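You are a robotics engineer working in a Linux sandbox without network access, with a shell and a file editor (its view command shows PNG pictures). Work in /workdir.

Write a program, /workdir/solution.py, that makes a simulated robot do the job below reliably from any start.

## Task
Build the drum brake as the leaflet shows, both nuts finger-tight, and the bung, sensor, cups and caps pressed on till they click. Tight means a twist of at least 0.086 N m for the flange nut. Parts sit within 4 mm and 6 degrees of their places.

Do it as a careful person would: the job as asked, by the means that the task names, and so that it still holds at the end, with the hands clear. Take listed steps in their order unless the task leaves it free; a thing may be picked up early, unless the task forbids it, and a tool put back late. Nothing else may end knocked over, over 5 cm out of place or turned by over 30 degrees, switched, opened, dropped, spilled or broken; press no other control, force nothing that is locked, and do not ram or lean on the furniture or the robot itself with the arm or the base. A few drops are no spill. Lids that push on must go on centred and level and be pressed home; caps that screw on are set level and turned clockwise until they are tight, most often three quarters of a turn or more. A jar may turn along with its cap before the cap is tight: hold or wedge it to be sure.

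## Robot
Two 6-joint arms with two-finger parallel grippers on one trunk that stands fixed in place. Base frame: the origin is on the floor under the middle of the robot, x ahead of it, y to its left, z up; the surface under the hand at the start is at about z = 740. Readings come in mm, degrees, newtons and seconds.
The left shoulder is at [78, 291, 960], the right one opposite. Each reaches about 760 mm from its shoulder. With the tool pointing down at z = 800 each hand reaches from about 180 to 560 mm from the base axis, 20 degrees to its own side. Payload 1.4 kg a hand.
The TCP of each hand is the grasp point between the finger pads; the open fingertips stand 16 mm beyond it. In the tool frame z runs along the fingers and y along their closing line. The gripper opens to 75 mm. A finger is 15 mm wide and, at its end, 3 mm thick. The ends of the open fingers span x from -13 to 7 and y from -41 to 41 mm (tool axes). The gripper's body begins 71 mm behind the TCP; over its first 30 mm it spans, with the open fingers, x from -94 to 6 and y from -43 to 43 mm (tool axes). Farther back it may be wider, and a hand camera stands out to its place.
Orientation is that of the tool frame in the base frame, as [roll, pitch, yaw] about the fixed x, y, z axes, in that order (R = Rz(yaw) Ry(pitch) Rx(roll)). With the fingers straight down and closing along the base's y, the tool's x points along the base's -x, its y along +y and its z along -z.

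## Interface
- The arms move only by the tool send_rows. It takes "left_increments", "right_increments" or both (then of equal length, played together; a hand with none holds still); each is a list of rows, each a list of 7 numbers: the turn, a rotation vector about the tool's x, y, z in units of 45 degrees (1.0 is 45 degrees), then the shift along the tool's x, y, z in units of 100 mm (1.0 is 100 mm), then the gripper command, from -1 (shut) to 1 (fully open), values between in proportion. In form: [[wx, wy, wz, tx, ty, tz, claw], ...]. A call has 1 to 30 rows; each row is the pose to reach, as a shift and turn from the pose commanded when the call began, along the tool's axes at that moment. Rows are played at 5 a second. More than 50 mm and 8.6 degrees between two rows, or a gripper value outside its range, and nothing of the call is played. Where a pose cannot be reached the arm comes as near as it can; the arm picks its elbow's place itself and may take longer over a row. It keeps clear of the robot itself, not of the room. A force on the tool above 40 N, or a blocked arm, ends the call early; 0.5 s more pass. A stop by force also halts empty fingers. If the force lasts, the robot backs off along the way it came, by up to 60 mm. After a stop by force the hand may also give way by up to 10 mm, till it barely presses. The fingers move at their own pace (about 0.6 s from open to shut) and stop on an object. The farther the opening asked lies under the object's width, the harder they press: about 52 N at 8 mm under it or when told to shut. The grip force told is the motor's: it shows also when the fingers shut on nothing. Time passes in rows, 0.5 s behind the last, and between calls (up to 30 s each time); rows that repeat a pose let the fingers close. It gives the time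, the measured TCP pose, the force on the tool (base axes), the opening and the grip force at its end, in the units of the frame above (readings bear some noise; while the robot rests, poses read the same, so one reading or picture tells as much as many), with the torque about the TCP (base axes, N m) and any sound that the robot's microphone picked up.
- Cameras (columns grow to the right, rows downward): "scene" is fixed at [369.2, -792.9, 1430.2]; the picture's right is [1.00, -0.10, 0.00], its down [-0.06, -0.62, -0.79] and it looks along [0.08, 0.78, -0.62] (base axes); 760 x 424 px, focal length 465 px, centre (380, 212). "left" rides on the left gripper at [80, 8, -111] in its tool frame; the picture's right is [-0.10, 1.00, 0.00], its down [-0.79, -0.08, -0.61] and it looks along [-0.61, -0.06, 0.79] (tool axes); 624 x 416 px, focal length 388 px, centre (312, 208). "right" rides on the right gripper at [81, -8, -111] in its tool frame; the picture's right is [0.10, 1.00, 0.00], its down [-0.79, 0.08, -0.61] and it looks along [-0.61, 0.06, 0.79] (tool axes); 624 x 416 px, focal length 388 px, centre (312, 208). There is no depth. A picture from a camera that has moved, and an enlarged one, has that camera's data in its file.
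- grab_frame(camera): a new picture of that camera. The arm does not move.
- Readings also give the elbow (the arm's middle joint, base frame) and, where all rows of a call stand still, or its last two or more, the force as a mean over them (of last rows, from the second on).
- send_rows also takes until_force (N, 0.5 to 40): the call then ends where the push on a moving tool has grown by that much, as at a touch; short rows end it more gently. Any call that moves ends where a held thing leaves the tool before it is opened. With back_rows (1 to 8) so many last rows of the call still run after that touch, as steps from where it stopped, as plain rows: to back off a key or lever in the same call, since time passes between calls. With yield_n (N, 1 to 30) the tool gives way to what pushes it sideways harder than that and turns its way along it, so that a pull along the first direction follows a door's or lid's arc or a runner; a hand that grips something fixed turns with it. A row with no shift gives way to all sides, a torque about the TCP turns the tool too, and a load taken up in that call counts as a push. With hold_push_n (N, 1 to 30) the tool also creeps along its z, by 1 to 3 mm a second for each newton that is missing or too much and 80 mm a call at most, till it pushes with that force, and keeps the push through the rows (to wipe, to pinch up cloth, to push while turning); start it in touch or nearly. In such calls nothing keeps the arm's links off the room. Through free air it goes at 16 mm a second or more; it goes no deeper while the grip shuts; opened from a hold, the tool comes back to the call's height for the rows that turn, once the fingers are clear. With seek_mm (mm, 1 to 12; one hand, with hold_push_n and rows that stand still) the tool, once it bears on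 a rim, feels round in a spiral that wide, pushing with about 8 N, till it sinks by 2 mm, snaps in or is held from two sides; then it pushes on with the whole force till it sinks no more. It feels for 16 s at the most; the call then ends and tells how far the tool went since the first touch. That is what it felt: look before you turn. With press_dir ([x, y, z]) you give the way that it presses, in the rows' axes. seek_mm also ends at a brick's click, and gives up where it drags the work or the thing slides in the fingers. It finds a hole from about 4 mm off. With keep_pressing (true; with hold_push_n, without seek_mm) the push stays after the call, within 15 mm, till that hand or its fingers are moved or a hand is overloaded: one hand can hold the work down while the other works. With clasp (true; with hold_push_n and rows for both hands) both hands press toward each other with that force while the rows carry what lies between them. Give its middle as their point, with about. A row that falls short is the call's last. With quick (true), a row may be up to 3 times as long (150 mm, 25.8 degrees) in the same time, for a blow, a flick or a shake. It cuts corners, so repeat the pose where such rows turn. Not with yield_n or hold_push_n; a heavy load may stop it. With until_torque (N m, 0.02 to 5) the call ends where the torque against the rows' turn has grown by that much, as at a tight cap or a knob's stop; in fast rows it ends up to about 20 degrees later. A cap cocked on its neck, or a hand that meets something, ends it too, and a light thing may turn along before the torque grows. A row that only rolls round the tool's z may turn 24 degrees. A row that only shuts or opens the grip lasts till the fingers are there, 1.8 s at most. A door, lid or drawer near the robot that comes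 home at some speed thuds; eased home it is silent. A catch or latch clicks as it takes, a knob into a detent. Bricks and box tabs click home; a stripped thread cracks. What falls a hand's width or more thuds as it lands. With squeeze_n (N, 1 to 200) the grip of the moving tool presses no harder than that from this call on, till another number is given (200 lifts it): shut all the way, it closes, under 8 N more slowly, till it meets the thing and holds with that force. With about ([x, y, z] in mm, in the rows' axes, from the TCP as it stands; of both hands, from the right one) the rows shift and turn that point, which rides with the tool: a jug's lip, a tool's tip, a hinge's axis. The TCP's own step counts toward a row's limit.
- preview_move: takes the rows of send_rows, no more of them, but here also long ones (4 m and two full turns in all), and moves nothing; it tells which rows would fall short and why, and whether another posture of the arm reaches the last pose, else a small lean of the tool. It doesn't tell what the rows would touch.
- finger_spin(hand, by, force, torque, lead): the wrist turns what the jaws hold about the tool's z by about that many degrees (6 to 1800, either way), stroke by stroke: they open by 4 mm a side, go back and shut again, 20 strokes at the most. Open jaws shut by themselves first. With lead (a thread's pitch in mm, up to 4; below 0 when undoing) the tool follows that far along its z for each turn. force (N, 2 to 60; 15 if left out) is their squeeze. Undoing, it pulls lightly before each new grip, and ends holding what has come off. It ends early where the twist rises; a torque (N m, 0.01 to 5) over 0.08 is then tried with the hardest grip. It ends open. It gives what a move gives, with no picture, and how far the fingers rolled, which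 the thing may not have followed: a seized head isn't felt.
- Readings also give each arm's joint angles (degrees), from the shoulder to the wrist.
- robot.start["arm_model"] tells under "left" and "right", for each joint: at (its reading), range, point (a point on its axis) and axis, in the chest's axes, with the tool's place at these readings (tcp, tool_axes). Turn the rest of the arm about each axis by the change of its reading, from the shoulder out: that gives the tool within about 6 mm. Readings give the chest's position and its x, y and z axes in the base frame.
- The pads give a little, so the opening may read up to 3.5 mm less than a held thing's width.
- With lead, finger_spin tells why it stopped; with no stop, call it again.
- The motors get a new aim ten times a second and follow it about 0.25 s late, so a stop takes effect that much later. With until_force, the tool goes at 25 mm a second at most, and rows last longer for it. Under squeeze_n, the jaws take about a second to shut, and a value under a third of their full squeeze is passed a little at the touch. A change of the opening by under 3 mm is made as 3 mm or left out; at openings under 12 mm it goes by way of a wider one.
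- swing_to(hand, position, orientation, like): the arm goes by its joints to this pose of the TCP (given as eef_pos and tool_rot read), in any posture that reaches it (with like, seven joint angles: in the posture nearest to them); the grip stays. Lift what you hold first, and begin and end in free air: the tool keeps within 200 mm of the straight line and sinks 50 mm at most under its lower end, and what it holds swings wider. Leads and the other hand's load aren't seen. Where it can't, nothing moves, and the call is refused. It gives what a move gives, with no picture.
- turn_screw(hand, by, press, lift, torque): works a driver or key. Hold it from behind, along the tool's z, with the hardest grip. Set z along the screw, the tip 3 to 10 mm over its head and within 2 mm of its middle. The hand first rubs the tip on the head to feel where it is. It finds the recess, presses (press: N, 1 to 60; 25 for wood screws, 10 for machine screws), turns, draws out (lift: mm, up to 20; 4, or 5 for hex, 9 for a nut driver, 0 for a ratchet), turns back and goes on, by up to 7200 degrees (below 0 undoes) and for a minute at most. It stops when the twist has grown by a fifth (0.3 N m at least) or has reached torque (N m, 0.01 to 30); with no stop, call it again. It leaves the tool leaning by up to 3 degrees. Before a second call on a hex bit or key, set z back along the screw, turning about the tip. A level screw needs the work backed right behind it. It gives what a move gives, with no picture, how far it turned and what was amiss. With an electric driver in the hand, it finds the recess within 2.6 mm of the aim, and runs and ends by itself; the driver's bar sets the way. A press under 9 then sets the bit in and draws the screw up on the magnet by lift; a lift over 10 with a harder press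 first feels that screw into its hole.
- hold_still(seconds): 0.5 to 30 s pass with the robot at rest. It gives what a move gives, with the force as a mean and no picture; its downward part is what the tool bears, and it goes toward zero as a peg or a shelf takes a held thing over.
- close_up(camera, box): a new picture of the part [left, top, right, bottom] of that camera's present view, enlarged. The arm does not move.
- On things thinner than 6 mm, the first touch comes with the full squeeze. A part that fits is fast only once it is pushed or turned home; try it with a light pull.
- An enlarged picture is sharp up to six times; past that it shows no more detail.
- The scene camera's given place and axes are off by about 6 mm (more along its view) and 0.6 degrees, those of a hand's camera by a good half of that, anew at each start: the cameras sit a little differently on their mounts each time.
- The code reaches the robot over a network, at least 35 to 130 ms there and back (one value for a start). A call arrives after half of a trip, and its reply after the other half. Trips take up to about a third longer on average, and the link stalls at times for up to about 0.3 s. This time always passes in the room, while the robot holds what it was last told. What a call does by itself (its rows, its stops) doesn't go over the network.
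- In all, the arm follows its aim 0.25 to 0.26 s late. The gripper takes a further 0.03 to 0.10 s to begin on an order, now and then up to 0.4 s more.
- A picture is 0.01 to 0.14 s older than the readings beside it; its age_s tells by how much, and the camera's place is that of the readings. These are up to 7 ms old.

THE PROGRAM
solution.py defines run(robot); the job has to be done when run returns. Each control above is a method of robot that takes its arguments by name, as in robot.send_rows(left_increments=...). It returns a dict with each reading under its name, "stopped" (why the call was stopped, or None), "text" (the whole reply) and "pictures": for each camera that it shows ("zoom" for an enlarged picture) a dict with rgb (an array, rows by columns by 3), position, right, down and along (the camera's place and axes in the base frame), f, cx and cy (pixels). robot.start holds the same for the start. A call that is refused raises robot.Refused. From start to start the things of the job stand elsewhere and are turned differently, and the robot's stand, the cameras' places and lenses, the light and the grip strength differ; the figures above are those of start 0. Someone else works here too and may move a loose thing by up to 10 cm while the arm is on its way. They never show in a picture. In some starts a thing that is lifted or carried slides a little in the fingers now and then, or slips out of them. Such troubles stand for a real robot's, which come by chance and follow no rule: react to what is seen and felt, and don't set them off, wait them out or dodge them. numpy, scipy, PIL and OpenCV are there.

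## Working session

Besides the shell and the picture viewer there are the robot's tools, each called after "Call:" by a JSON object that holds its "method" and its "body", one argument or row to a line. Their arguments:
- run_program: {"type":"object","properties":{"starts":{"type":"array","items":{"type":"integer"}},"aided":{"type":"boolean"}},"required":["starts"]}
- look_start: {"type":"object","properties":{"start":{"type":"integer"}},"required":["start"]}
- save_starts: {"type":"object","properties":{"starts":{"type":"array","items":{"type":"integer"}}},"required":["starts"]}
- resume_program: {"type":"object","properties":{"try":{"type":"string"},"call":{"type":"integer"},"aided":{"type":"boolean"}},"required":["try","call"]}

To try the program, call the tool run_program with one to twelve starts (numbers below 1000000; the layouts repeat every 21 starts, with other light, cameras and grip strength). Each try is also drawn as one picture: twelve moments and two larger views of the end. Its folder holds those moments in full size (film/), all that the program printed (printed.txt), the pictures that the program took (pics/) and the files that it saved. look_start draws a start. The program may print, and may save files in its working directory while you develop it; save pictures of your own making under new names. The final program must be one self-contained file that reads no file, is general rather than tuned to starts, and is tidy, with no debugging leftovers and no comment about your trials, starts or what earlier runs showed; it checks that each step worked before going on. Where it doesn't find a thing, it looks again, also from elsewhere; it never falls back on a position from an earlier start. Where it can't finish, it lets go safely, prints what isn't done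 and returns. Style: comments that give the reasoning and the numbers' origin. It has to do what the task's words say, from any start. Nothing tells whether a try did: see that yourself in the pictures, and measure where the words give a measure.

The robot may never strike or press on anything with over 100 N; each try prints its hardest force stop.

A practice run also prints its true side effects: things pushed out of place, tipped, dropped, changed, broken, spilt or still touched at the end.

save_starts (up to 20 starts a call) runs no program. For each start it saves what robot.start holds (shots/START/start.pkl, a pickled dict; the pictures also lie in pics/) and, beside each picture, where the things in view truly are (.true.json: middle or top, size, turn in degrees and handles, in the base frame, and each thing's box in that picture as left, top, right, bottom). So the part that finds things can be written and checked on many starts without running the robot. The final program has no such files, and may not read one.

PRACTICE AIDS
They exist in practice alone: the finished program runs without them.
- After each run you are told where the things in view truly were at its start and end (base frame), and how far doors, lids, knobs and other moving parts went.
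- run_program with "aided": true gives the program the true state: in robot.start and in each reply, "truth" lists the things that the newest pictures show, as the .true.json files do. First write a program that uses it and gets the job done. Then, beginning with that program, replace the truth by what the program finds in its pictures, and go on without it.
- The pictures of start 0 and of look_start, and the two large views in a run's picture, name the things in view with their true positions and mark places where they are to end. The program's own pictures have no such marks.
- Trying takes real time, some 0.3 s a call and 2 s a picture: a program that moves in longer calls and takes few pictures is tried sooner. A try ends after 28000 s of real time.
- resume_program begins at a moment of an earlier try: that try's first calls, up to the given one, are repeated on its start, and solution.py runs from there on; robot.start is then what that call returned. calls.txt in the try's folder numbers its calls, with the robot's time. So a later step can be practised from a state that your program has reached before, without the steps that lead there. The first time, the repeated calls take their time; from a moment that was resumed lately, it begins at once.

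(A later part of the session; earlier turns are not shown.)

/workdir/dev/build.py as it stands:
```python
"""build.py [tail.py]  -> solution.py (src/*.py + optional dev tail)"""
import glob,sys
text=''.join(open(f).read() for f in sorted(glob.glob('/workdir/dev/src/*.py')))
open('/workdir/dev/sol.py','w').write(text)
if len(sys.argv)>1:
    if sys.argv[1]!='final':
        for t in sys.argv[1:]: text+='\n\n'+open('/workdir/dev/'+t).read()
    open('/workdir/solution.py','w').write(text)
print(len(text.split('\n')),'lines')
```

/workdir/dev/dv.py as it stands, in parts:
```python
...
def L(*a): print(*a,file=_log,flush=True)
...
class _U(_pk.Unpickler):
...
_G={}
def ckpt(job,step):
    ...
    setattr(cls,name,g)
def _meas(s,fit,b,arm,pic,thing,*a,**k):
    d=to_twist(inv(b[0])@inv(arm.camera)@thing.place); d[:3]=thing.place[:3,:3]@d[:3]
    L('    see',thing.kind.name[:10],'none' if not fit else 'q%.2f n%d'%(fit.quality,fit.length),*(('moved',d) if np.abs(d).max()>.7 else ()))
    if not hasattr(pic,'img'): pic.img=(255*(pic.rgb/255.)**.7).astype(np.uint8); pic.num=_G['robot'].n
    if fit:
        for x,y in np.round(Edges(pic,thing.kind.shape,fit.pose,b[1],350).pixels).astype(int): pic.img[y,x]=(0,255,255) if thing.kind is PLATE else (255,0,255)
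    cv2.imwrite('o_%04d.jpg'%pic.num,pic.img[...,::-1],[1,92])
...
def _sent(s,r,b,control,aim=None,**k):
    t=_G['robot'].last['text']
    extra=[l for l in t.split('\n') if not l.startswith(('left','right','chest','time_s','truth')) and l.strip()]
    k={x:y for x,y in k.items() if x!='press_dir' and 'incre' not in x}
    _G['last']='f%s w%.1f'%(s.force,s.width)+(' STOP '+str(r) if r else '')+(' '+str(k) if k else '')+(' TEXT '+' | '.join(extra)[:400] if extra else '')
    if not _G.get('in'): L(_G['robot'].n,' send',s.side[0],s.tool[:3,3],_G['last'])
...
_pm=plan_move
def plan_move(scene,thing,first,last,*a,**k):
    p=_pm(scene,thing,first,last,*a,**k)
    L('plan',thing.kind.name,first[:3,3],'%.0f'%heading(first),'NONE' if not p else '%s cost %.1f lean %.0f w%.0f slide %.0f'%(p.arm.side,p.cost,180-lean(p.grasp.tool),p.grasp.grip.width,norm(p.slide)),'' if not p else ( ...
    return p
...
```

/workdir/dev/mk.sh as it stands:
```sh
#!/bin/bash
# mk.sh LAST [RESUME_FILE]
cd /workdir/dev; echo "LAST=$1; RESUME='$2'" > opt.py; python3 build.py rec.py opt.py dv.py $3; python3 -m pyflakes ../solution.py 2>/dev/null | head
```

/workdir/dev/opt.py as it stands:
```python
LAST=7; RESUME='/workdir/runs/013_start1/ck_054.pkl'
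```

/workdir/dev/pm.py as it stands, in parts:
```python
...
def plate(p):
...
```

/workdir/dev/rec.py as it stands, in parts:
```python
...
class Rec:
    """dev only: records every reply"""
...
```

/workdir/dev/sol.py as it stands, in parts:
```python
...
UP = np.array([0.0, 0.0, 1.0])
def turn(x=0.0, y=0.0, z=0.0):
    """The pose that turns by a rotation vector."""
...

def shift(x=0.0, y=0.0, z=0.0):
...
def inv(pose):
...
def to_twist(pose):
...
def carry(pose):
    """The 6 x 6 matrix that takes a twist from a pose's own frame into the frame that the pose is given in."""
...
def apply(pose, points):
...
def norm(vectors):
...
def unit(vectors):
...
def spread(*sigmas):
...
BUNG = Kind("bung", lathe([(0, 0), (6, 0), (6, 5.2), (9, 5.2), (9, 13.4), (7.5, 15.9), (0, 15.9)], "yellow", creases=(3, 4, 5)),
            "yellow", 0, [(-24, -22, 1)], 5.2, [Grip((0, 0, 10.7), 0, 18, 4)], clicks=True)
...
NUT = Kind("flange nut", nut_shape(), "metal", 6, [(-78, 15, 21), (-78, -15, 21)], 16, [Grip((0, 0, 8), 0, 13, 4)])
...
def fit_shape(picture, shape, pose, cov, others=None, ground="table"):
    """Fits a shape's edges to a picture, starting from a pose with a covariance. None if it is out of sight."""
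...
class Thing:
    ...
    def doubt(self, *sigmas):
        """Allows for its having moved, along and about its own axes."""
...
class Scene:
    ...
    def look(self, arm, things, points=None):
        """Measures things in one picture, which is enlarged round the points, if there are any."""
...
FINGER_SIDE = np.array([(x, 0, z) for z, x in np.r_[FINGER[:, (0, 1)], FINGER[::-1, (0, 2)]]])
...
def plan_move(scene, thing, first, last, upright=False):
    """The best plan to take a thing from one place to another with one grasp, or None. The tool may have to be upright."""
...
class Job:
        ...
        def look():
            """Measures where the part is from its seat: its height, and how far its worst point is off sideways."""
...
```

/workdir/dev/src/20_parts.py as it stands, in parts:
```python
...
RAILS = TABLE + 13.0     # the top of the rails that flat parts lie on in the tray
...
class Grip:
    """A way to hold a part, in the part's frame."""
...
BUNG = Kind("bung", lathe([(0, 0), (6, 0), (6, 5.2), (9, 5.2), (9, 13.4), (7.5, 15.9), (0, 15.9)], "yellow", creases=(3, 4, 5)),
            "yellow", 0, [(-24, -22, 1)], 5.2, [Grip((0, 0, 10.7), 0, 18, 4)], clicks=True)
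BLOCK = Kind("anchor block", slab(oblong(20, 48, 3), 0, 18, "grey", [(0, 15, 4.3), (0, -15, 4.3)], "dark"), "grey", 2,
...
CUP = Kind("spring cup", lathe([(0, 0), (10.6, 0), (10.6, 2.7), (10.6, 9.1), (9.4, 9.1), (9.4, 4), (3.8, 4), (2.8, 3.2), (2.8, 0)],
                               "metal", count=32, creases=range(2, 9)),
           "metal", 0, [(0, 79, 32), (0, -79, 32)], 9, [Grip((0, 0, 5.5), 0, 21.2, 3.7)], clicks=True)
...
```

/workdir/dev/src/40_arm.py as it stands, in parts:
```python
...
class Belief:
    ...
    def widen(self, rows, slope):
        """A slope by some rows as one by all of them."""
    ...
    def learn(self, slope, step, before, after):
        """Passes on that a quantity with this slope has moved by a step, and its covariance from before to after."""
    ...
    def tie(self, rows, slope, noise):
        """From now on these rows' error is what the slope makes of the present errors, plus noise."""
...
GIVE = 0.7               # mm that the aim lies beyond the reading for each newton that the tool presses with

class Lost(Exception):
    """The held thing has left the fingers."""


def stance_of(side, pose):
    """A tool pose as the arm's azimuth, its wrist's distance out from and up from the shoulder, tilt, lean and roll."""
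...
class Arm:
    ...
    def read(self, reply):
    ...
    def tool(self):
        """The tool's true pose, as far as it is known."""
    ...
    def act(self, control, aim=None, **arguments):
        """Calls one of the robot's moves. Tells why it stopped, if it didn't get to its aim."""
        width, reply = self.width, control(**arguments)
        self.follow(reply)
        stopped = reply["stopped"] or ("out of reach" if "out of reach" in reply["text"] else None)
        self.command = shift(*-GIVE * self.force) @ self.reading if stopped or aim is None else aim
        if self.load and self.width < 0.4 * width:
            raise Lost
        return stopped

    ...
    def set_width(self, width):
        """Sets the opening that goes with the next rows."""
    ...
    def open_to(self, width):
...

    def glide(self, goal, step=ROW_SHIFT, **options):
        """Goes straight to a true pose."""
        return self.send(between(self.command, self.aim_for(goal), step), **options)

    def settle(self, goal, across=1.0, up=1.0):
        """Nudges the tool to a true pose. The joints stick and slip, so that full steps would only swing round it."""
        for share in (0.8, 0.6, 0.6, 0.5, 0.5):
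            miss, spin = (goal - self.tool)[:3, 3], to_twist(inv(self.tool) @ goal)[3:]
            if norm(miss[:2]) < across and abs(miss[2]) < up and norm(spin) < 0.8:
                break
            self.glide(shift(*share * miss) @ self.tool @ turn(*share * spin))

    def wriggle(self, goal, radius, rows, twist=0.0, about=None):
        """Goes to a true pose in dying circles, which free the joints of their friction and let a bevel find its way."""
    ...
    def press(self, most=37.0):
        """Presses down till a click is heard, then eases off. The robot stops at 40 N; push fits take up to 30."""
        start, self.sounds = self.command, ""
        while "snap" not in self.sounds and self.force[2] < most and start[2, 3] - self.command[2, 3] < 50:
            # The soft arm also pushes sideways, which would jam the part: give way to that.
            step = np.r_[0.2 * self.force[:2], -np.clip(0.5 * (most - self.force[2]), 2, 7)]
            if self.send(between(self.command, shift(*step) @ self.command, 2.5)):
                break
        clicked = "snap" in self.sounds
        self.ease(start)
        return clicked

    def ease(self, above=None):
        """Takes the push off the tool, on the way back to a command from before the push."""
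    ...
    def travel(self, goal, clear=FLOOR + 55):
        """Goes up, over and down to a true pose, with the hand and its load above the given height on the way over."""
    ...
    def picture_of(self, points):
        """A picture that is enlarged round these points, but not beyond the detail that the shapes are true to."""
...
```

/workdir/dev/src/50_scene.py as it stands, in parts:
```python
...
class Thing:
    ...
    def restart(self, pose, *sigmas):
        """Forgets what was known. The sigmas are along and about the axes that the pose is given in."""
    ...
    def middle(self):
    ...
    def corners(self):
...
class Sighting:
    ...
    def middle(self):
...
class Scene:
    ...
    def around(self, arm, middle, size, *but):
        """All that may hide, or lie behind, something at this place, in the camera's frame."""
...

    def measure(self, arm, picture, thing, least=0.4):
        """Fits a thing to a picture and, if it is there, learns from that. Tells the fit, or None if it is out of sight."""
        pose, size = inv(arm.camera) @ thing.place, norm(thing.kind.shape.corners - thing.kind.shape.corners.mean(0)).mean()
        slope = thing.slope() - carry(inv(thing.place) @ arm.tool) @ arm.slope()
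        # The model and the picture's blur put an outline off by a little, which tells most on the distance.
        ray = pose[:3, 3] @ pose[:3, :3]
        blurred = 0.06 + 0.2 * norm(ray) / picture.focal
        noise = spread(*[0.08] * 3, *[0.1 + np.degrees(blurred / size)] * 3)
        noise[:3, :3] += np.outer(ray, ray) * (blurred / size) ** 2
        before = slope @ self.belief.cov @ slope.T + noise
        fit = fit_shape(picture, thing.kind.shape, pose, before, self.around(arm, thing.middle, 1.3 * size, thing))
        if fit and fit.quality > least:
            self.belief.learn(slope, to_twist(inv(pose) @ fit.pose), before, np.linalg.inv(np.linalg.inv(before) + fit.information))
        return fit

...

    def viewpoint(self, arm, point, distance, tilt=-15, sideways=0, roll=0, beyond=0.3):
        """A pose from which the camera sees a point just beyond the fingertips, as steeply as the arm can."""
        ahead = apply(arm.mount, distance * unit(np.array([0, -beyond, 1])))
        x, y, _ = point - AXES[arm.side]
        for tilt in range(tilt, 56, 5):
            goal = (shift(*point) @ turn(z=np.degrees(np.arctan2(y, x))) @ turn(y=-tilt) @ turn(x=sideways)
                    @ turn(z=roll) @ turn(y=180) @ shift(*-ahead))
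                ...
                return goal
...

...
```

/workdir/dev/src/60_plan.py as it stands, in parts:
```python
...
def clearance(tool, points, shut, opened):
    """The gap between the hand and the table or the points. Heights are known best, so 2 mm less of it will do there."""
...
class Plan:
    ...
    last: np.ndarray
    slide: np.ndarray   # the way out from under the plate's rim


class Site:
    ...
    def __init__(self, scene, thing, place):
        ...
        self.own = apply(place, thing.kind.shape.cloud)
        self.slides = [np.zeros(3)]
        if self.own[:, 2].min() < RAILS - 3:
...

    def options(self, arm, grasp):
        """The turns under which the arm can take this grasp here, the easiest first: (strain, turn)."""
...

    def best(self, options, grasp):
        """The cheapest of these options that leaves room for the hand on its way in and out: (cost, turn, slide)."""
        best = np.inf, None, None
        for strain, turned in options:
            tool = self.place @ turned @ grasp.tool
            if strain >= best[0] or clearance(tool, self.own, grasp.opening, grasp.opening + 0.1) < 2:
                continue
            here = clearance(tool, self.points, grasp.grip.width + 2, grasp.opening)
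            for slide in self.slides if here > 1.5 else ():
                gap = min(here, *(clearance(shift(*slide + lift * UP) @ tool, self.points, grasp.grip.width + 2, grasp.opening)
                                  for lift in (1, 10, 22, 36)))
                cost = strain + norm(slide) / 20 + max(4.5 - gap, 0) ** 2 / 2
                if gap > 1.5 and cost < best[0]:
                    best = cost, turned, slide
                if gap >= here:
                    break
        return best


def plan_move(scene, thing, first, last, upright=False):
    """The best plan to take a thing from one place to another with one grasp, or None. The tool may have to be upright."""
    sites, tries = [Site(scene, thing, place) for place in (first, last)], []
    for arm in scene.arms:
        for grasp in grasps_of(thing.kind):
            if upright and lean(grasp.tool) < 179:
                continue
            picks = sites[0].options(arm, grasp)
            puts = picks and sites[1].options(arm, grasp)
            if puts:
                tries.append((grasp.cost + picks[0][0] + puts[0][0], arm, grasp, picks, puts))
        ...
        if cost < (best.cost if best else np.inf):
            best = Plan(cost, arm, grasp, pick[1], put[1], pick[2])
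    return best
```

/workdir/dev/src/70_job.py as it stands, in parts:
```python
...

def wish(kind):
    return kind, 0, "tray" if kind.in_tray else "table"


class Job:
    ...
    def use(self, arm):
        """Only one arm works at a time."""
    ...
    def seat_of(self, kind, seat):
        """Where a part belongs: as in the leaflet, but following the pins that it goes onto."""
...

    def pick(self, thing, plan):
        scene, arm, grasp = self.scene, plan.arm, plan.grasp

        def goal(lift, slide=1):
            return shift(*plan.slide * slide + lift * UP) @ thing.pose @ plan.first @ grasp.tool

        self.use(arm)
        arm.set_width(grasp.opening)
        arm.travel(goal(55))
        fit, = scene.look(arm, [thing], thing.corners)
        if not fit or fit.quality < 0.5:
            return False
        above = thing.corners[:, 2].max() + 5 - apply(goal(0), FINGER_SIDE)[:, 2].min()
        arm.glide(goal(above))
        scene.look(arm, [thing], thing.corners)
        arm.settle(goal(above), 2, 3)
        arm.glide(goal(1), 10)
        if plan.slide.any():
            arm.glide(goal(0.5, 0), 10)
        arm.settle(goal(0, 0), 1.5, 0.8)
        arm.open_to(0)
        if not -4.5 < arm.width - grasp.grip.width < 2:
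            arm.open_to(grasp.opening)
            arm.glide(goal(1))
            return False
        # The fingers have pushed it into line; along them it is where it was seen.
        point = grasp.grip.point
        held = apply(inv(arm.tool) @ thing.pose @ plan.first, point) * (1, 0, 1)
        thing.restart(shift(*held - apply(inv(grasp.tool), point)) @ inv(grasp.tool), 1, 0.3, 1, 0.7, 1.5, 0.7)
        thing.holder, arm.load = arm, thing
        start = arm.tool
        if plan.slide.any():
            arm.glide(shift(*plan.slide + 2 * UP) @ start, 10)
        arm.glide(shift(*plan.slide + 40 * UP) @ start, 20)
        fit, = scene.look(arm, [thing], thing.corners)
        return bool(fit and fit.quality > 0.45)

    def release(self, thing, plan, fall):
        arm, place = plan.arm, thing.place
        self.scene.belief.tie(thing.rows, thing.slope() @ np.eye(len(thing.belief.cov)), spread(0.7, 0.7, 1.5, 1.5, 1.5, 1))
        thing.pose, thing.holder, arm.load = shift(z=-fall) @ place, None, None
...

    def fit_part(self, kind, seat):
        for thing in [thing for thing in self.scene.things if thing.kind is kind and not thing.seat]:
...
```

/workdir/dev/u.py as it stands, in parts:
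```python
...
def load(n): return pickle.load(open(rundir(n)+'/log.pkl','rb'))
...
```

View /workdir/v/a.png

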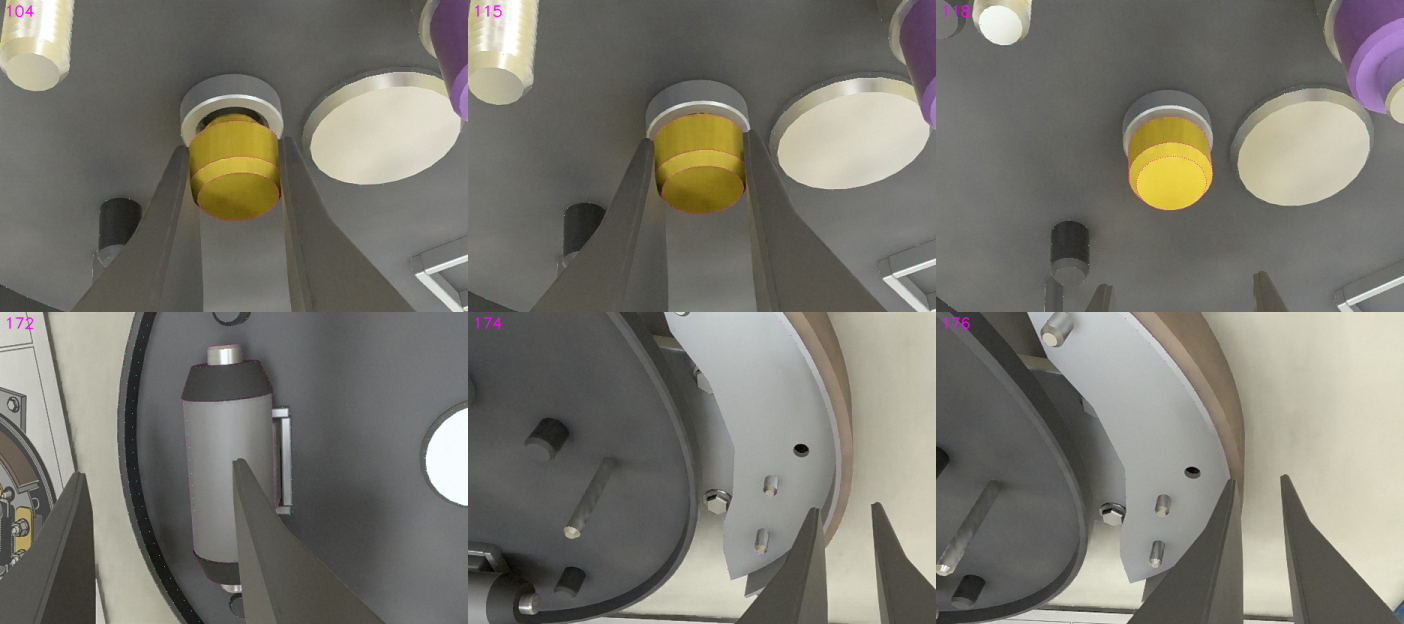

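```bash
cd /workdir/runs/015_start1; sed -n '/===== 1 bung/,/===== 2/p' log.txt | grep -E "see|OFF" | cut -c1-120 | tail -22; cd /workdir/dev; cat > x1.py <<'E'
def run(robot):
    robot=_G['robot']=Rec(robot)
    job,first=_U(open('/workdir/runs/015_start1/ck_118.pkl','rb')).load(); robot.n=118; job.robot=robot
    _G['job']=job; _G['seat']=(BUNG,BUNG.seats[0])
    arm=job.arm; scene=job.scene
    thing=[t for t in scene.things if t.kind is BUNG][0]
    arm.open_to(0)
    rot=arm.tool.copy(); rot[:3,3]=0
    tip=apply(rot,FINGER_SIDE); low=tip[tip[:,2].argmin()]
    top=apply(thing.pose,(0,0,15.9))
    def goal(l): return shift(*(apply(thing.pose,(0,0,15.9))-low+l*UP))@rot
    arm.glide(goal(6)); scene.look(arm,[scene.plate,thing],thing.corners)
    arm.settle(goal(3),1,2); arm.glide(goal(-2),3)
    scene.look(arm,[scene.plate,thing],thing.corners)
    L('click',arm.press())
    arm.glide(goal(30)); arm.open_to(40)
    thing.doubt(.3,.3,2,.5,.5,.5)
    scene.look(arm,[scene.plate,thing],thing.corners)
E
./mk.sh 0 '' x1.py
```

```text
    see bung q0.80 n694 moved [-0.3  7.0 -0.1  0.1  0.1 -1.8]
    see bung q0.77 n723 moved [ 0.2 -0.2 -0.0 -0.0  0.1 -0.7]
    see bung q0.69 n546 moved [ 0.7  0.0  0.2 -1.1  0.5 -0.0]
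    see backing pl q0.77 n3886 moved [ 1.0  1.3  0.1  0.1 -0.1  0.2]
    see bung q0.66 n210 moved [-0.2 -0.1 -0.7 -0.7  1.9  0.0]
      OFF [-0.6 -0.5 21.1  0.0  2.0 -0.0]
    see backing pl q0.69 n2243 moved [-0.1 -1.0  0.1 -0.2  0.0 -0.0]
    see bung q0.72 n565 moved [-0.2 -0.1  0.8 -0.8 -2.0 -0.5]
      OFF [-2.7  1.6  4.5 -1.1 -0.7 -0.4]
    see backing pl q0.71 n2386
    see bung q0.71 n579
      OFF [-0.9  0.4  7.1 -0.0  0.0  0.4]
    see backing pl q0.70 n2335
    see bung q0.75 n567
      OFF [ 0.4 -0.2  4.6  0.1 -0.2  0.1]
    see backing pl q0.71 n2164 moved [-0.5 -0.3 -0.7 -0.0  0.1 -0.0]
    see bung q0.76 n576
      OFF [ 0.3 -0.1  1.4  0.3 -0.2 -0.2]
    see backing pl q0.75 n2232
    see bung q0.81 n731 moved [-0.1  0.1  1.9  0.2 -1.2 -0.2]
      OFF [ 0.3 -0.1  1.9 -0.0 -1.4 -0.4]
1601 lines
```

Call:
{"method": "resume_program", "body": {
  "try": "015_start1",
  "call": 118
}}

```text
start 1: the program ran to its end; ended at 190 s after 20 calls; force stops 0; side effects: none; picture: runs/016_start1/film.png
truly, at the start (base frame, mm): wheel cylinder middle [398.0, 240.0, 757.0], turned -89.0 degrees; anchor block middle [471.0, 382.0, 749.0], turned -110.0 degrees; anchor cover plate middle [540.0, 403.0, 754.0], turned -92.0 degrees; leading brake shoe middle [524.0, 176.0, 756.0], turned -84.0 degrees; green hold-down spring middle [559.0, -255.0, 747.0], turned -66.0 degrees; trailing brake shoe middle [510.0, -89.0, 756.0], turned -107.0 degrees; green hold-down spring middle [615.0, -249.0, 747.0], turned -63.0 degrees; handbrake lever middle [689.0, 399.0, 760.0], turned -2.0 degrees; adjuster pawl middle [655.0, 402.0, 760.0], turned -2.0 degrees; adjuster strut middle [592.0, 401.0, 757.0], turned -92.0 degrees; red return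 spring middle [757.0, -275.0, 746.0], turned -87.0 degrees; blue return spring middle [689.0, -283.0, 746.0], turned -99.0 degrees; spring cup middle [443.0, -276.0, 744.0], turned -62.0 degrees; teal pivot cap middle [465.0, -218.0, 745.0], turned -80.0 degrees; flange nut middle [344.0, 105.0, 746.0], turned -68.0 degrees; spring cup middle [545.0, -330.0, 744.0], turned -73.0 degrees
truly, at the end (base frame, mm): wheel cylinder middle [398.0, 240.0, 757.0], turned -89.0 degrees; anchor block middle [471.0, 382.0, 749.0], turned -110.0 degrees; anchor cover plate middle [540.0, 403.0, 754.0], turned -92.0 degrees; leading brake shoe middle [524.0, 176.0, 756.0], turned -84.0 degrees; green hold-down spring middle [559.0, -255.0, 747.0], turned -66.0 degrees; trailing brake shoe middle [510.0, -89.0, 756.0], turned -107.0 degrees; green hold-down spring middle [615.0, -249.0, 747.0], turned -63.0 degrees; handbrake lever middle [689.0, 399.0, 760.0], turned -2.0 degrees; adjuster pawl middle [655.0, 402.0, 760.0], turned -2.0 degrees; adjuster strut middle [592.0, 401.0, 757.0], turned -92.0 degrees; red return spring middle [757.0, -275.0, 746.0], turned -87.0 degrees; blue return spring middle [689.0, -283.0, 746.0], turned -99.0 degrees; spring cup middle [443.0, -276.0, 744.0], turned -62.0 degrees; teal pivot cap middle [465.0, -218.0, 745.0], turned -80.0 degrees; flange nut middle [344.0, 105.0, 746.0], turned -68.0 degrees; spring cup middle [545.0, -330.0, 744.0], turned -73.0 degrees
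```

```bash
cd /workdir/runs/016_start1; cut -c1-150 log.txt; head -5 calls.txt; tail -3 calls.txt
```

```text
119  send l [505.9  23.7 835.4] f[-1.2  0.5 -0.1] w0.0
120  glide l by [  2.7  -2.0 -25.2] miss [-0.5 -0.1  4.7] 0.1 f[-0.4  0.0  0.2] w0.0
    see backing pl q0.73 n2351
    see bung q0.80 n767
      OFF [ 0.1  0.0  2.2 -0.0 -1.4  0.4]
122  glide l by [-0.0 -0.1 -6.2] miss [ 0.2 -0.1 -1.3] 0.1 f[ 1.8 -1.6  0.1] w0.0
123  glide l by [-0.2  0.1 -5.2] miss [ 0.7 -0.3  2.9] 0.2 f[0.8 0.2 6.0] w0.0 TEXT heard: snap
    see backing pl q0.71 n2445
    see bung q0.77 n704 moved [-0.2  0.1 -0.0  0.9  1.3 -0.2]
      OFF [-0.1  0.1  2.2  0.8 -0.1  0.2]
125  send l [509.2  21.4 803.4] f[-1.7  1.4 12.6] w0.0
126  send l [508.1  22.4 800.9] f[-3.2  1.7 20.6] w0.0
127  send l [507.3  23.2 797.6] f[-5.1  2.8 27.1] w0.0
128  send l [506.1  24.6 794.5] f[-5.8  2.7 29.8] w0.0
129  send l [505.1  25.4 791.5] f[-5.9  3.9 30.4] w0.0
130  send l [504.5  25.8 790.0] f[-5.6  3.1 34.2] w0.0
131  send l [504.3  25.9 789.4] f[-7.8  3.1 36.0] w0.0
132  send l [504.1  26.4 789.2] f[-7.8  4.4 38.9] w0.0
133  send l [508.5  23.6 802.2] f[-6.0  4.0 10.5] w0.0
134  send l [508.7  22.8 804.1] f[ 2.1 -1.9  4.3] w0.0
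135  send l [509.0  22.3 804.9] f[-2.7  1.6  0.6] w0.0
click False
136  glide l by [-0.4 -0.7 29.6] miss [ 0.1 -1.3 -3.1] 0.2 f[-1.9  1.7  0.1] w0.0
137  send l [507.8  21.3 831.9] f[ 2.5 -1.2 -0.1] w40.0
    see backing pl q0.74 n2104
    see bung q0.83 n733 moved [-0.1  0.1 -1.1 -0.5 -0.3 -0.1]
      OFF [-0.2  0.2  1.1  0.3 -0.4  0.2]
1 3.6 s send_rows
2 10.0 s send_rows
3 10.0 s grab_frame
4 15.0 s send_rows
5 15.1 s grab_frame
136 188.5 s send_rows
137 190.0 s send_rows
138 190.1 s close_up
```

```bash
cd /workdir/dev; python3 - <<'E'
p='src/40_arm.py'; s=open(p).read()
s=s.replace('''        self.command = shift(*-GIVE * self.force) @ self.reading if stopped or aim is None else aim
''','''        self.command = self.reading if stopped else shift(*-GIVE * self.force) @ self.reading if aim is None else aim
''')
s=s.replace('''            if norm(miss[:2]) < across and abs(miss[2]) < up and norm(spin) < 0.8:
                break
            self.glide(shift(*share * miss) @ self.tool @ turn(*share * spin))
''','''            if norm(miss[:2]) < across and abs(miss[2]) < up and norm(spin) < 1.5 or norm(self.force) > TOUCH:
                break
            self.glide(shift(*share * miss) @ self.tool @ turn(*share * spin * (norm(spin) > 1.5)))
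''')
s=s.replace('''

class Lost''','''TOUCH = 9.0              # N; friction and the heaviest part's weight show as up to 7


class Lost''')
s=s.replace('''        start, self.sounds = self.command, ""
''','''        start = self.command
''')
s=s.replace('''        clicked = "snap" in self.sounds
        self.ease(start)
        return clicked
''','''        self.ease(start)
        return "snap" in self.sounds
''')
open(p,'w').write(s)

p='src/20_parts.py'; s=open(p).read()
s=s.replace('''[(-24, -22, 1)], 5.2, [Grip((0, 0, 10.7), 0, 18, 4)]''','''[(-24, -22, 2)], 4.2, [Grip((0, 0, 11.5), 0, 18, 3.5)]''')
open(p,'w').write(s)

p='src/50_scene.py'; s=open(p).read()
a=s.index('    def measure(self'); b=s.index('    def viewpoint(self')
s=s[:a]+'''    def measure(self, arm, picture, thing, maybe=None, least=0.4):
        """Fits a thing to a picture and, if it is there, learns from that. Tells the fit's quality.

        Maybe it has moved, by about so many mm and degrees: that is believed only if it makes for a better fit."""
        pose, size = inv(arm.camera) @ thing.place, norm(thing.kind.shape.corners - thing.kind.middle).mean()
        slope = thing.slope() - carry(inv(thing.place) @ arm.tool) @ arm.slope()
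        # The model and the picture's blur put an outline off by a little, which tells most on the distance.
        ray = pose[:3, 3] @ pose[:3, :3]
        blurred = 0.06 + 0.2 * norm(ray) / picture.focal
        noise = spread(*[0.08] * 3, *[0.1 + np.degrees(blurred / size)] * 3)
        noise[:3, :3] += np.outer(ray, ray) * (blurred / size) ** 2
        before = slope @ self.belief.cov @ slope.T + noise
        others = self.around(arm, thing.middle, 1.3 * size, thing)
        fit = fit_shape(picture, thing.kind.shape, pose, before, others)
        if fit and maybe:
            moved = fit_shape(picture, thing.kind.shape, pose, before + spread(*maybe), others)
            if moved and moved.quality > max(fit.quality + 0.05, least) and moved.length > 0.7 * fit.length:
                thing.doubt(*maybe)
                fit, before = moved, before + spread(*maybe)
        if fit and fit.quality > least:
            self.belief.learn(slope, to_twist(inv(pose) @ fit.pose), before, np.linalg.inv(np.linalg.inv(before) + fit.information))
        return fit.quality if fit else 0.0

    def look(self, arm, things, points=None, maybe=None):
        """Measures things in one picture, which is enlarged round the points, if there are any. Tells how well the last
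        thing fits, which is the one that may have moved."""
        picture = arm.picture() if points is None else arm.picture_of(points)
        for thing in things[:-1]:
            self.measure(arm, picture, thing)
        return self.measure(arm, picture, things[-1], maybe)

'''+s[b:]
open(p,'w').write(s)

p='src/60_plan.py'; s=open(p).read()
s=s.replace('''    slide: np.ndarray   # the way out from under the plate's rim
''','''    way_in: np.ndarray  # level steps that take the hand, and then the part, round the plate's rim
    way_out: np.ndarray
''')
a=s.index('        self.slides = [np.zeros(3)]'); b=s.index('    def options(self')
s=s[:a]+'''        self.ways_in = self.ways_out = [np.zeros(3)]
        if self.own[:, 2].min() < RAILS - 3:
            self.ways_in = np.outer((0, 8, 16, 28, 45), unit((middle - scene.plate.pose[:3, 3]) * (1, 1, 0)))
            self.ways_out = [way for way in self.ways_in if norm((self.own + way - scene.plate.pose[:3, 3])[:, :2]).min() > 116]

'''+s[b:]
a=s.index('    def best(self'); b=s.index('def plan_move')
s=s[:a]+'''    def best(self, options, grasp):
        """The cheapest of these options that leaves room for the hand: (cost, turn, way in, way out)."""
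        def easiest(tool, ways, shut, opened, past_it):
            best = np.inf, None
            for way in ways:
                steps = [shift(*way * share + lift * UP) @ tool for share, lift in ((0.5, 0), (1, 1), (1, 10), (1, 22), (1, 36))]
                gap = min(clearance(step, self.points, shut, opened) for step in [tool] + steps)
                if past_it and way.any():
                    gap = min(gap, *(clearance(step, self.own, opened, opened + 0.1) for step in steps))
                if gap > 1.5:
                    best = min(best, (norm(way) / 40 + max(4.5 - gap, 0) ** 2 / 4, way), key=lambda one: one[0])
                if gap > 4:
                    break
            return best

        best, width, opening = (np.inf, None, None, None), grasp.grip.width, grasp.opening
        for strain, turned in options:
            tool = self.place @ turned @ grasp.tool
            if (strain < best[0] and clearance(tool, self.points, width + 2, opening) > 1.5
                    and clearance(tool, self.own, opening, opening + 0.1) > 2):
                cost_in, way_in = easiest(tool, self.ways_in, width + 2, opening, True)
                cost_out, way_out = (easiest(tool, self.ways_out, width, width + 2, False) if len(self.ways_in) > 1
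                                     else (cost_in, way_in))
                if strain + cost_in + cost_out < best[0]:
                    best = strain + cost_in + cost_out, turned, way_in, way_out
        return best


'''+s[b:]
s=s.replace("pick[1], put[1], pick[2])","pick[1], put[1], pick[2], pick[3])")
open(p,'w').write(s)

p='src/70_job.py'; s=open(p).read()
a=s.index('    def pick(self'); b=s.index('    def fit_part(self')
s=s[:a]+'''    def pick(self, thing, plan):
        scene, arm, grasp = self.scene, plan.arm, plan.grasp

        def goal(lift, out=1):
            return shift(*plan.way_in * out + lift * UP) @ thing.pose @ plan.first @ grasp.tool

        self.use(arm)
        arm.set_width(grasp.opening)
        above = thing.corners[:, 2].max() + 6 - apply(goal(0), FINGER_SIDE)[:, 2].min()
        arm.travel(goal(above + 30))
        if scene.look(arm, [thing], thing.corners) < 0.5:
            return False
        arm.glide(goal(above))
        scene.look(arm, [thing], thing.corners)
        arm.settle(goal(above), 3, 4)
        blocked = arm.glide(arm.steady(goal(0.5), 1), 5, until_force=TOUCH)
        if plan.way_in.any() and not blocked:
            blocked = arm.glide(arm.steady(goal(0.5, 0), 1), 5, until_force=TOUCH)
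        if not blocked:
            arm.settle(goal(0, 0), 2, 0.9)
            arm.open_to(0)
        if blocked or not -4.5 < arm.width - grasp.grip.width < 2:
            arm.open_to(grasp.opening)
            arm.glide(goal(3), 10)
            arm.glide(goal(above), 10)
            return False
        # The fingers have pushed it into line; along them it is where it was seen.
        point = grasp.grip.point
        held = apply(inv(arm.tool) @ thing.pose @ plan.first, point) * (1, 0, 1)
        thing.restart(shift(*held - apply(inv(grasp.tool), point)) @ inv(grasp.tool), 1, 0.3, 1, 0.7, 1, 0.7)
        thing.holder, arm.load = arm, thing
        start = arm.tool
        if plan.way_out.any():
            arm.glide(shift(*plan.way_out + 2 * UP) @ start, 10)
        arm.glide(shift(*plan.way_out + 40 * UP) @ start, 20)
        return scene.look(arm, [thing], thing.corners, SLID) > 0.45

    def release(self, thing, plan, fall):
        arm, place = plan.arm, thing.place
        self.scene.belief.tie(thing.rows, thing.slope(), spread(0.5, 0.5, 0.7, 1, 1, 0.5))
        thing.pose, thing.holder, arm.load = shift(z=-fall) @ place, None, None
        arm.open_to(plan.grasp.opening)
        arm.glide(shift(z=45) @ arm.tool, 15)
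        thing.pose = thing.pose @ inv(plan.last)
        thing.belief.tie(thing.rows, thing.belief.widen(thing.rows, carry(plan.last)), np.zeros((6, 6)))

    def push_home(self, thing):
        """Presses on a part's top with the shut fingers."""
        scene, arm = self.scene, self.arm
        rot = shift(*-arm.tool[:3, 3]) @ arm.tool
        tip = min(apply(rot, FINGER_SIDE), key=lambda point: point[2])

        def goal(lift):
            return shift(*apply(thing.pose, (0, 0, 2 * thing.kind.middle[2])) - tip + lift * UP) @ rot

        arm.open_to(18 if thing.kind is CUP else 0)   # a cup's rim is pressed on both sides of the pin
        arm.glide(goal(8))
        scene.look(arm, [scene.plate, thing], thing.corners)
        arm.glide(goal(-2), 3)
        clicked = arm.press()
        arm.glide(goal(30), 15)
        return clicked

    def put(self, thing, plan, seat):
        scene, arm, kind = self.scene, plan.arm, thing.kind
        carriers = list(dict.fromkeys(thing for thing, _ in self.carriers(kind, seat)))

        def goal(lift):
            tool = shift(z=lift) @ self.seat_of(kind, seat) @ plan.last @ inv(thing.pose)
            return arm.steady(tool, np.degrees(0.4 / kind.size), thing.pose[:3, 3])

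        def look():
            """Measures where the part is from its seat: its height, and how far it is off sideways."""
            points = np.r_[thing.corners, apply(self.seat_of(kind, seat) @ plan.last, kind.shape.corners)]
            scene.look(arm, [scene.plate, *carriers, thing], points, SLID)
            off = (thing.place - self.seat_of(kind, seat))[:3, 3]
            return off[2], norm(off[:2])

        arm.travel(goal(kind.travel + 16))
        arm.sounds = ""
        scene.look(arm, [scene.plate, *carriers, thing], None, SLID)
        for attempt in range(6):
            arm.glide(goal(kind.travel + 4), 8)
            look()
            arm.wriggle(goal(kind.travel - 5), 1 + 0.3 * attempt, 9)
            height, off = look()
            if height < kind.travel - 2 or kind.clicks and off < 0.9:
                break
            arm.glide(goal(kind.travel + 14), 8)
        if not kind.clicks or height > 6:
            arm.glide(goal(kind.drop + 2), 6, until_force=12)
            arm.wriggle(goal(kind.drop - 2), 0.8, 6, 0.5, thing.middle)
            look()
        clicked = kind.clicks and arm.press(28)
        arm.ease()
        height, off = look()
        self.release(thing, plan, height)
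        if kind.clicks and not clicked:
            clicked = self.push_home(thing)
        scene.look(arm, [scene.plate, thing], thing.corners, SLID)
        thing.seat = seat
        return clicked or not kind.clicks

'''+s[b:]
s=s.replace('''def wish(kind):''','''SLID = (2, 2, 2, 4, 4, 4)   # how far a part may slide in the fingers, or shift as it is let go


def wish(kind):''')
open(p,'w').write(s)
p='src/40_arm.py'; s=open(p).read()
s=s.replace('''    def glide(self''','''    def steady(self, goal, within, point=(0, 0, 0)):
        """The same goal for a point of the tool, without turning if it is only by so little: the wrist sticks most."""
        if norm(to_twist(inv(self.tool) @ goal)[3:]) > within:
            return goal
        return shift(*apply(goal, point) - apply(self.tool, point)) @ self.tool

    def glide(self''')
open(p,'w').write(s)
s=open('dv.py').read()
s=s.replace("def _meas(s,fit,b,arm,pic,thing,*a,**k):","def _meas(s,q,b,arm,pic,thing,*a,**k):")
s=s.replace("'none' if not fit else 'q%.2f n%d'%(fit.quality,fit.length)","'q%.2f'%q").replace("    if fit:\n","    if q:\n").replace("thing.kind.shape,fit.pose,b[1]","thing.kind.shape,inv(arm.camera)@thing.place,b[1]")
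s=s.replace("slide %.0f'%(","in %.0f out %.0f'%(").replace("norm(p.slide))","norm(p.way_in),norm(p.way_out))")
s=s.replace("(' STOP '+str(r) if r else '')","(' STOP '+str(r)[:110] if r else '')").replace("if not l.startswith(('left','right','chest','time_s','truth'))","if not l.startswith(('left_','right_','left joints','right joints','chest','time_s','truth','stop'))")
open('dv.py','w').write(s)
E
./mk.sh 7 /workdir/runs/015_start1/ck_172.pkl
```

```text
1625 lines
```

Call:
{"method": "resume_program", "body": {
  "try": "015_start1",
  "call": 172
}}

```text
start 1: the program ran to its end; ended at 338 s after 81 calls; force stops 0; side effects: none; picture: runs/017_start1/film.png
truly, at the start (base frame, mm): wheel cylinder middle [398.0, 240.0, 757.0], turned -89.0 degrees; anchor block middle [471.0, 382.0, 749.0], turned -110.0 degrees; anchor cover plate middle [540.0, 403.0, 754.0], turned -92.0 degrees; leading brake shoe middle [524.0, 176.0, 756.0], turned -84.0 degrees; green hold-down spring middle [559.0, -255.0, 747.0], turned -66.0 degrees; trailing brake shoe middle [510.0, -89.0, 756.0], turned -107.0 degrees; green hold-down spring middle [615.0, -249.0, 747.0], turned -63.0 degrees; handbrake lever middle [689.0, 399.0, 760.0], turned -2.0 degrees; adjuster pawl middle [655.0, 402.0, 760.0], turned -2.0 degrees; adjuster strut middle [592.0, 401.0, 757.0], turned -92.0 degrees; red return spring middle [757.0, -275.0, 746.0], turned -87.0 degrees; blue return spring middle [689.0, -283.0, 746.0], turned -99.0 degrees; spring cup middle [443.0, -276.0, 744.0], turned -62.0 degrees; teal pivot cap middle [465.0, -218.0, 745.0], turned -80.0 degrees; flange nut middle [344.0, 105.0, 746.0], turned -68.0 degrees; spring cup middle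 [545.0, -330.0, 744.0], turned -73.0 degrees
truly, at the end (base frame, mm): wheel cylinder middle [608.0, 40.0, 785.0], turned 90.0 degrees; anchor block middle [457.0, 40.0, 777.0], turned 90.0 degrees; anchor cover plate middle [457.0, 40.0, 788.0], turned -90.0 degrees; leading brake shoe middle [533.0, 103.0, 784.0], turned -90.0 degrees; green hold-down spring middle [559.0, -255.0, 747.0], turned -66.0 degrees; trailing brake shoe middle [533.0, -23.0, 784.0], turned -90.0 degrees; green hold-down spring middle [615.0, -249.0, 747.0], turned -63.0 degrees; handbrake lever middle [689.0, 399.0, 760.0], turned -2.0 degrees; adjuster pawl middle [655.0, 402.0, 760.0], turned -2.0 degrees; adjuster strut middle [592.0, 401.0, 757.0], turned -92.0 degrees; red return spring middle [757.0, -275.0, 746.0], turned -87.0 degrees; blue return spring middle [689.0, -283.0, 746.0], turned -99.0 degrees; spring cup middle [443.0, -276.0, 744.0], turned -62.0 degrees; teal pivot cap middle [465.0, -218.0, 745.0], turned -80.0 degrees; flange nut middle [344.0, 105.0, 746.0], turned -68.0 degrees; spring cup middle [545.0, -330.0, 744.0], turned -73.0 degrees
```

```bash
cd /workdir/runs/017_start1; grep -v "see .*q0.[6-9].$" log.txt | cut -c1-170
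```

```text
#### ckpt call 172 step 4 t 0 cpu 0
===== 4 leading shoe
plan leading shoe [523.3 182.0 740.0] 5 left cost 1.3 lean 12 w6 in 0 out 8 (array([10.7,  5.4, 26.4]), array([10.4,  5.9, 29.2]))
173  travel l by [-105.9  164.4  -24.8] miss [-1.9 -0.5  5.0] 1.0 f[ 0.6 -0.3  0.1] w14.8
    see leading sh q0.83 moved [-1.3  7.9 -0.7  0.5  0.1  1.1]
175  glide l by [  0.5   7.4 -35.6] miss [0.4 0.2 1.4] 0.3 f[ 0.9 -1.0  1.1] w14.8
177  glide l by [ -0.8  -0.2 -20.0] miss [-1.3  0.7 -1.3] 0.2 f[0.8 0.8 4.7] w14.8 {'until_force': 9.0}
178  send l [500.8 210.5 776.5] f[-1.8 -0.5  4.4] w6.1
179  glide l by [-0.6  8.0  2.0] miss [ 1.0 -3.4 -2.2] 0.8 f[ 2.5 -2.0  2.9] w6.1
180  glide l by [-1.0  3.4 40.2] miss [-4.3  3.9 -3.7] 1.1 f[-3.2  0.3 -2.5] w6.1
    see leading sh q0.80 moved [ 0.7  1.0 -0.3 -0.5 -0.0  2.0]
182  travel l by [ 15.6 -84.8  34.2] miss [0.8 4.1 4.4] 0.4 f[-1.5 -1.0 -2.6] w6.1
    see backing pl q0.74 moved [ 2.1  1.8 -0.0  0.2 -0.3  0.2]
      OFF [-0.7  2.8 46.4  0.1  0.1 -0.1]
184  glide l by [  0.7  -2.9 -16.4] miss [ 1.0  0.2 -1.0] 0.1 f[-0.9  1.4 -1.7] w6.1
    see backing pl q0.75 moved [-0.9 -1.6 -0.1 -0.1  0.0 -0.2]
      OFF [ 1.5  1.7 29.3  0.2  0.1  0.2]
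186  wriggle l by [-1.5 -1.5 -8.4] miss [ 0.1 -0.6 -0.4] 0.3 f[ 1.0 -0.1 -1.2] w6.1
      OFF [-0.2 -0.3 20.2  0.2  0.3  0.2]
188  glide l by [  0.1   0.5 -18.3] miss [ 0.4 -0.7  1.1] 0.4 f[-0.2 -0.3 -2.6] w6.1 {'until_force': 12}
189  wriggle l by [-0.4  0.7 -5.1] miss [-0.7 -0.5  1.8] 0.3 f[-2.4  1.3  1.9] w6.1
    see backing pl q0.72 moved [-1.2 -0.9 -1.2  0.1  0.2 -0.1]
      OFF [ 0.4  0.2  1.2 -0.4 -0.3  0.1]
      OFF [ 0.3  0.2  1.3 -0.4 -0.2  0.1]
192  send l [511.9 137.7 804.7] f[-3.0  2.5  0.8] w14.0
193  glide l by [ 0.0  0.0 45.0] miss [ 1.7 -0.4 -2.9] 0.6 f[ 4.5 -1.6 -1.3] w14.0
      OFF [0.4 0.1 0.5 0.0 0.1 0.4]
===== True [array([0.4, 0.1, 0.5, 0.0, 0.1, 0.4])]
#### ckpt call 194 step 5 t 262.6 cpu 5
===== 5 trailing shoe
plan trailing shoe [507.1 -89.2 740.0] -16 right cost 2.2 lean 20 w6 in 0 out 16 (array([ 12.5, -15.7, -50.6]), array([ 15.7, -12.5, -37.6]))
195  travel l by [-224.0  237.5   83.8] miss [ 2.9 -1.4 -0.5] 0.6 f[ 1.3  0.2 -0.6] w14.0
196  travel r by [ 193.2  266.3 -101.6] miss [-0.2 -0.7  2.2] 0.4 f[-0.8 -0.2  1.4] w14.8
    see trailing s q0.80 moved [ 2.5 -4.4 -0.4 -0.2 -0.0 -0.9]
198  glide r by [  2.6  -2.9 -32.5] miss [-1.4 -0.4  0.7] 0.3 f[-1.4 -0.8  1.0] w14.8
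    see trailing s q0.75 moved [-1.4  2.3 -0.3  0.0  0.0  0.3]
200  glide r by [  0.1   2.5 -19.5] miss [0.7 0.6 0.9] 0.2 f[-0.3 -0.2  0.1] w14.8 {'until_force': 9.0}
201  glide r by [-0.5 -0.4 -1.2] miss [ 0.4  0.4 -0.6] 0.0 f[-3.2 -1.8  3.0] w14.8
202  send r [ 481.8 -107.9  776.2] f[1.0 0.9 4.8] w6.1
203  glide r by [ -3.2 -15.7   2.0] miss [ 2.7  4.3 -1.6] 1.3 f[2.2 3.3 2.6] w6.1
204  glide r by [-2.7 -4.3 39.6] miss [-5.0 -5.2 -5.9] 1.8 f[-0.2 -0.3 -3.9] w6.1
    see trailing s q0.67 moved [-1.0 -0.8 -1.0 -0.1 -0.1 -3.3]
206  travel r by [40.3 77.8 37.1] miss [-0.7 -1.8  4.0] 0.5 f[ 1.1 -0.7 -0.9] w6.1
    see backing pl q0.70 moved [ 2.5  0.7  0.9  0.3 -0.2 -0.3]
      OFF [-2.5 -2.7 45.4 -0.7  0.2  0.1]
208  glide r by [  2.3   2.3 -15.8] miss [ 0.0 -0.5  0.2] 0.4 f[ 2.3  1.7 -2.8] w6.1
    see backing pl q0.66 moved [-0.6  1.7  1.1  0.2 -0.0  0.1]
      OFF [ 0.3 -2.4 29.3 -0.6 -0.2 -0.1]
210  wriggle r by [-0.2  2.0 -8.5] miss [ 0.1  0.9 -0.7] 0.3 f[ 0.2  0.3 -2.6] w6.1
    see backing pl q0.66 moved [-0.4  1.1  0.3  0.1  0.0 -0.0]
      OFF [ 0.4 -0.0 20.2  0.2  0.2  0.2]
212  glide r by [ -0.6   0.1 -18.2] miss [-0.2  0.1  2.3] 0.4 f[ 0.5  0.3 -1.6] w6.1 {'until_force': 12}
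213  wriggle r by [ 0.2 -0.1 -6.3] miss [-0.3  0.4  2.1] 0.3 f[-3.2 -1.4  2.0] w6.1
    see backing pl q0.63 moved [-1.1  0.6 -0.9 -0.1  0.1  0.0]
      OFF [ 0.5 -0.1  1.0  0.2  0.1  0.2]
      OFF [ 0.5 -0.1  1.0  0.2  0.1  0.2]
216  send r [514.5 -50.8 806.3] f[ 0.1  0.3 -0.4] w14.0
217  glide r by [ 0.0  0.0 45.0] miss [ 3.8  2.1 -5.3] 1.2 f[ 0.3 -0.3 -1.0] w14.0
    see backing pl q0.69 moved [-0.5  0.1 -0.7 -0.1  0.1  0.0]
      OFF [0.6 0.2 0.5 0.1 0.2 0.2]
===== True [array([0.6, 0.2, 0.5, 0.1, 0.2, 0.2])]
#### ckpt call 218 step 6 t 295.6 cpu 9
===== 6 cover plate
plan cover plate [541.4 405.7 753.0] -2 left cost 4.6 lean 8 w68 in 0 out 0 (array([  7.8,  -1.8, -13.2]), array([ 6.7,  4.2, 32.1]))
219  travel r by [-228.8 -326.2   83.4] miss [2.3 1.0 2.5] 1.0 f[ 1.7 -0.7  1.0] w14.0
220  travel l by [ 248.1   31.7 -120.7] miss [3.2 1.8 8.3] 1.0 f[1.2 0.2 0.6] w74.9
    see cover plat q0.76 moved [-9.0  1.9  0.8  0.1 -0.1  0.5]
222  glide l by [-12.2   0.1 -37.5] miss [-2.1 -0.2 -3.3] 0.7 f[ 5.2  0.9 -1.1] w74.9
224  glide l by [ 1.8  0.8 -8.1] miss [ 1.5 -0.1  2.1] 0.6 f[-3.0 -0.9  0.4] w74.9 {'until_force': 9.0}
225  glide l by [-1.2  0.1 -2.1] miss [ 1.3 -0.1  0.7] 0.1 f[0.1 0.4 1.0] w74.9
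226  glide l by [-1.0  0.1 -0.7] miss [-0.9 -0.2 -1.2] 0.3 f[ 1.9 -1.0 -0.7] w74.9
227  send l [532.7 408.2 766.3] f[-3.2 -0.8 -0.1] w66.6
228  glide l by [ 0.0  0.0 40.0] miss [-1.0 -0.3 -2.7] 0.3 f[ 3.3  0.3 -1.0] w66.6
    see cover plat q0.82 moved [0.8 0.0 0.7 0.4 0.3 0.3]
230  travel l by [ -78.0 -364.7   30.2] miss [4.0 1.0 4.0] 0.5 f[ 3.2 -1.6  0.4] w66.6
    see backing pl q0.73 moved [-0.5  1.5 -0.4  0.2  0.1  0.2]
      OFF [ 4.4 -0.2 39.2 -0.2 -0.6 -0.2]
232  glide l by [ -4.4   0.1 -16.2] miss [-0.4  1.0 -1.0] 0.3 f[ 2.8 -1.7 -0.2] w66.6
    see backing pl q0.73 moved [ 0.2 -1.3  0.8 -0.2 -0.1  0.1]
      OFF [-0.4  2.2 21.1  0.1 -0.5 -0.1]
234  wriggle l by [ 0.4 -2.2 -7.1] miss [ 0.9 -0.7  4.2] 0.5 f[ 2.6 -1.3  7.3] w66.6
    see backing pl q0.67 moved [-0.6 -1.1 -1.6 -0.1  0.1 -0.1]
      OFF [ 1.6  0.1 19.6 -0.0 -1.2  0.0]
236  glide l by [-1.4 -0.2 13.4] miss [ 1.5 -0.9 -3.3] 0.5 f[-2.1  0.4 -1.2] w66.6
237  glide l by [-1.6  0.9 -6.7] miss [-1.2  0.4 -0.3] 0.4 f[ 2.0 -1.8 -1.0] w66.6
    see backing pl q0.65 moved [-0.0 -2.0  0.3 -0.3 -0.0 -0.1]
      OFF [-1.1  2.0 22.4  0.3 -0.1  0.2]
239  wriggle l by [ 1.1 -2.0 -8.4] miss [0.9 0.5 4.4] 0.2 f[-2.7  2.4  2.8] w66.6
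    see backing pl q0.64 moved [-0.6 -0.1 -1.2  0.1  0.1 -0.0]
      OFF [ 1.5  0.6 19.4  0.1 -0.3  0.2]
241  glide l by [-1.5 -0.6 13.6] miss [-0.6  0.5 -5.8] 0.2 f[ 3.6 -1.4 -0.9] w66.6
242  glide l by [ 0.6 -0.4 -4.2] miss [-0.1  0.0  2.4] 0.2 f[ 1.8 -1.8 -0.6] w66.6
    see backing pl q0.71 moved [-0.9 -1.0 -0.9 -0.1  0.1 -0.1]
      OFF [ 0.7  0.7 26.1 -0.1 -0.6  0.2]
244  wriggle l by [ -0.7  -0.7 -12.1] miss [ 0.1  0.0 -2.0] 0.6 f[ 1.2 -1.2 -0.7] w66.6
      OFF [-0.0 -0.3 11.4  0.1 -0.1  0.1]
246  glide l by [-0.0  0.3 -5.9] miss [-0.4 -0.9  2.1] 0.3 f[-0.4 -0.5  0.6] w66.6 {'until_force': 12}
247  wriggle l by [ 0.4  0.9 -6.1] miss [-0.5 -0.6  3.1] 0.1 f[-3.0  0.2  6.3] w66.6
    see backing pl q0.63 moved [-1.3 -0.7 -1.5  0.1  0.2 -0.2]
      OFF [ 0.7 -0.1  5.8 -0.3 -0.2  0.3]
249  send l [453.6  43.2 806.1] f[-3.7  2.4  0.6] w66.6
      OFF [ 0.8  0.1  7.0 -0.3 -0.2  0.3]
251  send l [453.6  43.6 804.6] f[-0.5 -0.7  1.4] w74.9
252  glide l by [ 0.0  0.0 45.0] miss [-0.1  0.1 -4.8] 0.2 f[ 0.3 -0.5 -1.1] w74.9
    see cover plat q0.79 moved [ 0.1  0.0 -0.2  0.3 -1.0 -0.0]
      OFF [ 0.8  0.1 -0.1  0.0 -1.2  0.3]
===== True [array([ 0.8,  0.1, -0.1,  0.0, -1.2,  0.3])]
#### ckpt call 253 step 7 t 338.4 cpu 15
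```

```bash
cd /workdir/dev; cat > x1.py <<'E'
def run(robot):
    robot=_G['robot']=Rec(robot)
    job,first=_U(open('/workdir/runs/017_start1/ck_253.pkl','rb')).load(); robot.n=253; job.robot=robot
    kind,seat=NUT,NUT.seats[0]
    _G['job']=job; _G['seat']=(kind,seat); scene=job.scene
    thing=[t for t in scene.things if t.kind is NUT][0]
    plan=plan_move(scene,thing,thing.pose,job.seat_of(kind,seat),True)
    L(job.pick(thing,plan)); arm=plan.arm
    def goal(lift):
        tool = shift(z=lift) @ job.seat_of(kind, seat) @ plan.last @ inv(thing.pose)
        return arm.steady(tool, 2, thing.pose[:3, 3])
    def look():
        scene.look(arm, [scene.plate, thing], np.r_[thing.corners, apply(job.seat_of(kind, seat), kind.shape.corners)], SLID)
    arm.travel(goal(32)); scene.look(arm,[scene.plate,thing],None,SLID)
    arm.glide(goal(20),8); look()
    arm.wriggle(goal(11),1,9); look()
    arm.wriggle(goal(6),1,9); look()
    arm.ease(); look()
    ckpt(job,7)
    arm.load=None
    for k in range(3):
        arm.act(robot.finger_spin,None,hand=arm.side,by=360,force=15,torque=0.15,lead=1.25)
        L('t',robot.t,stance_of(arm.side,arm.reading))
        pic=arm.picture_of(thing.corners); scene.measure(arm,pic,scene.plate)
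E
./mk.sh 0 '' x1.py
```

```text
1651 lines
```

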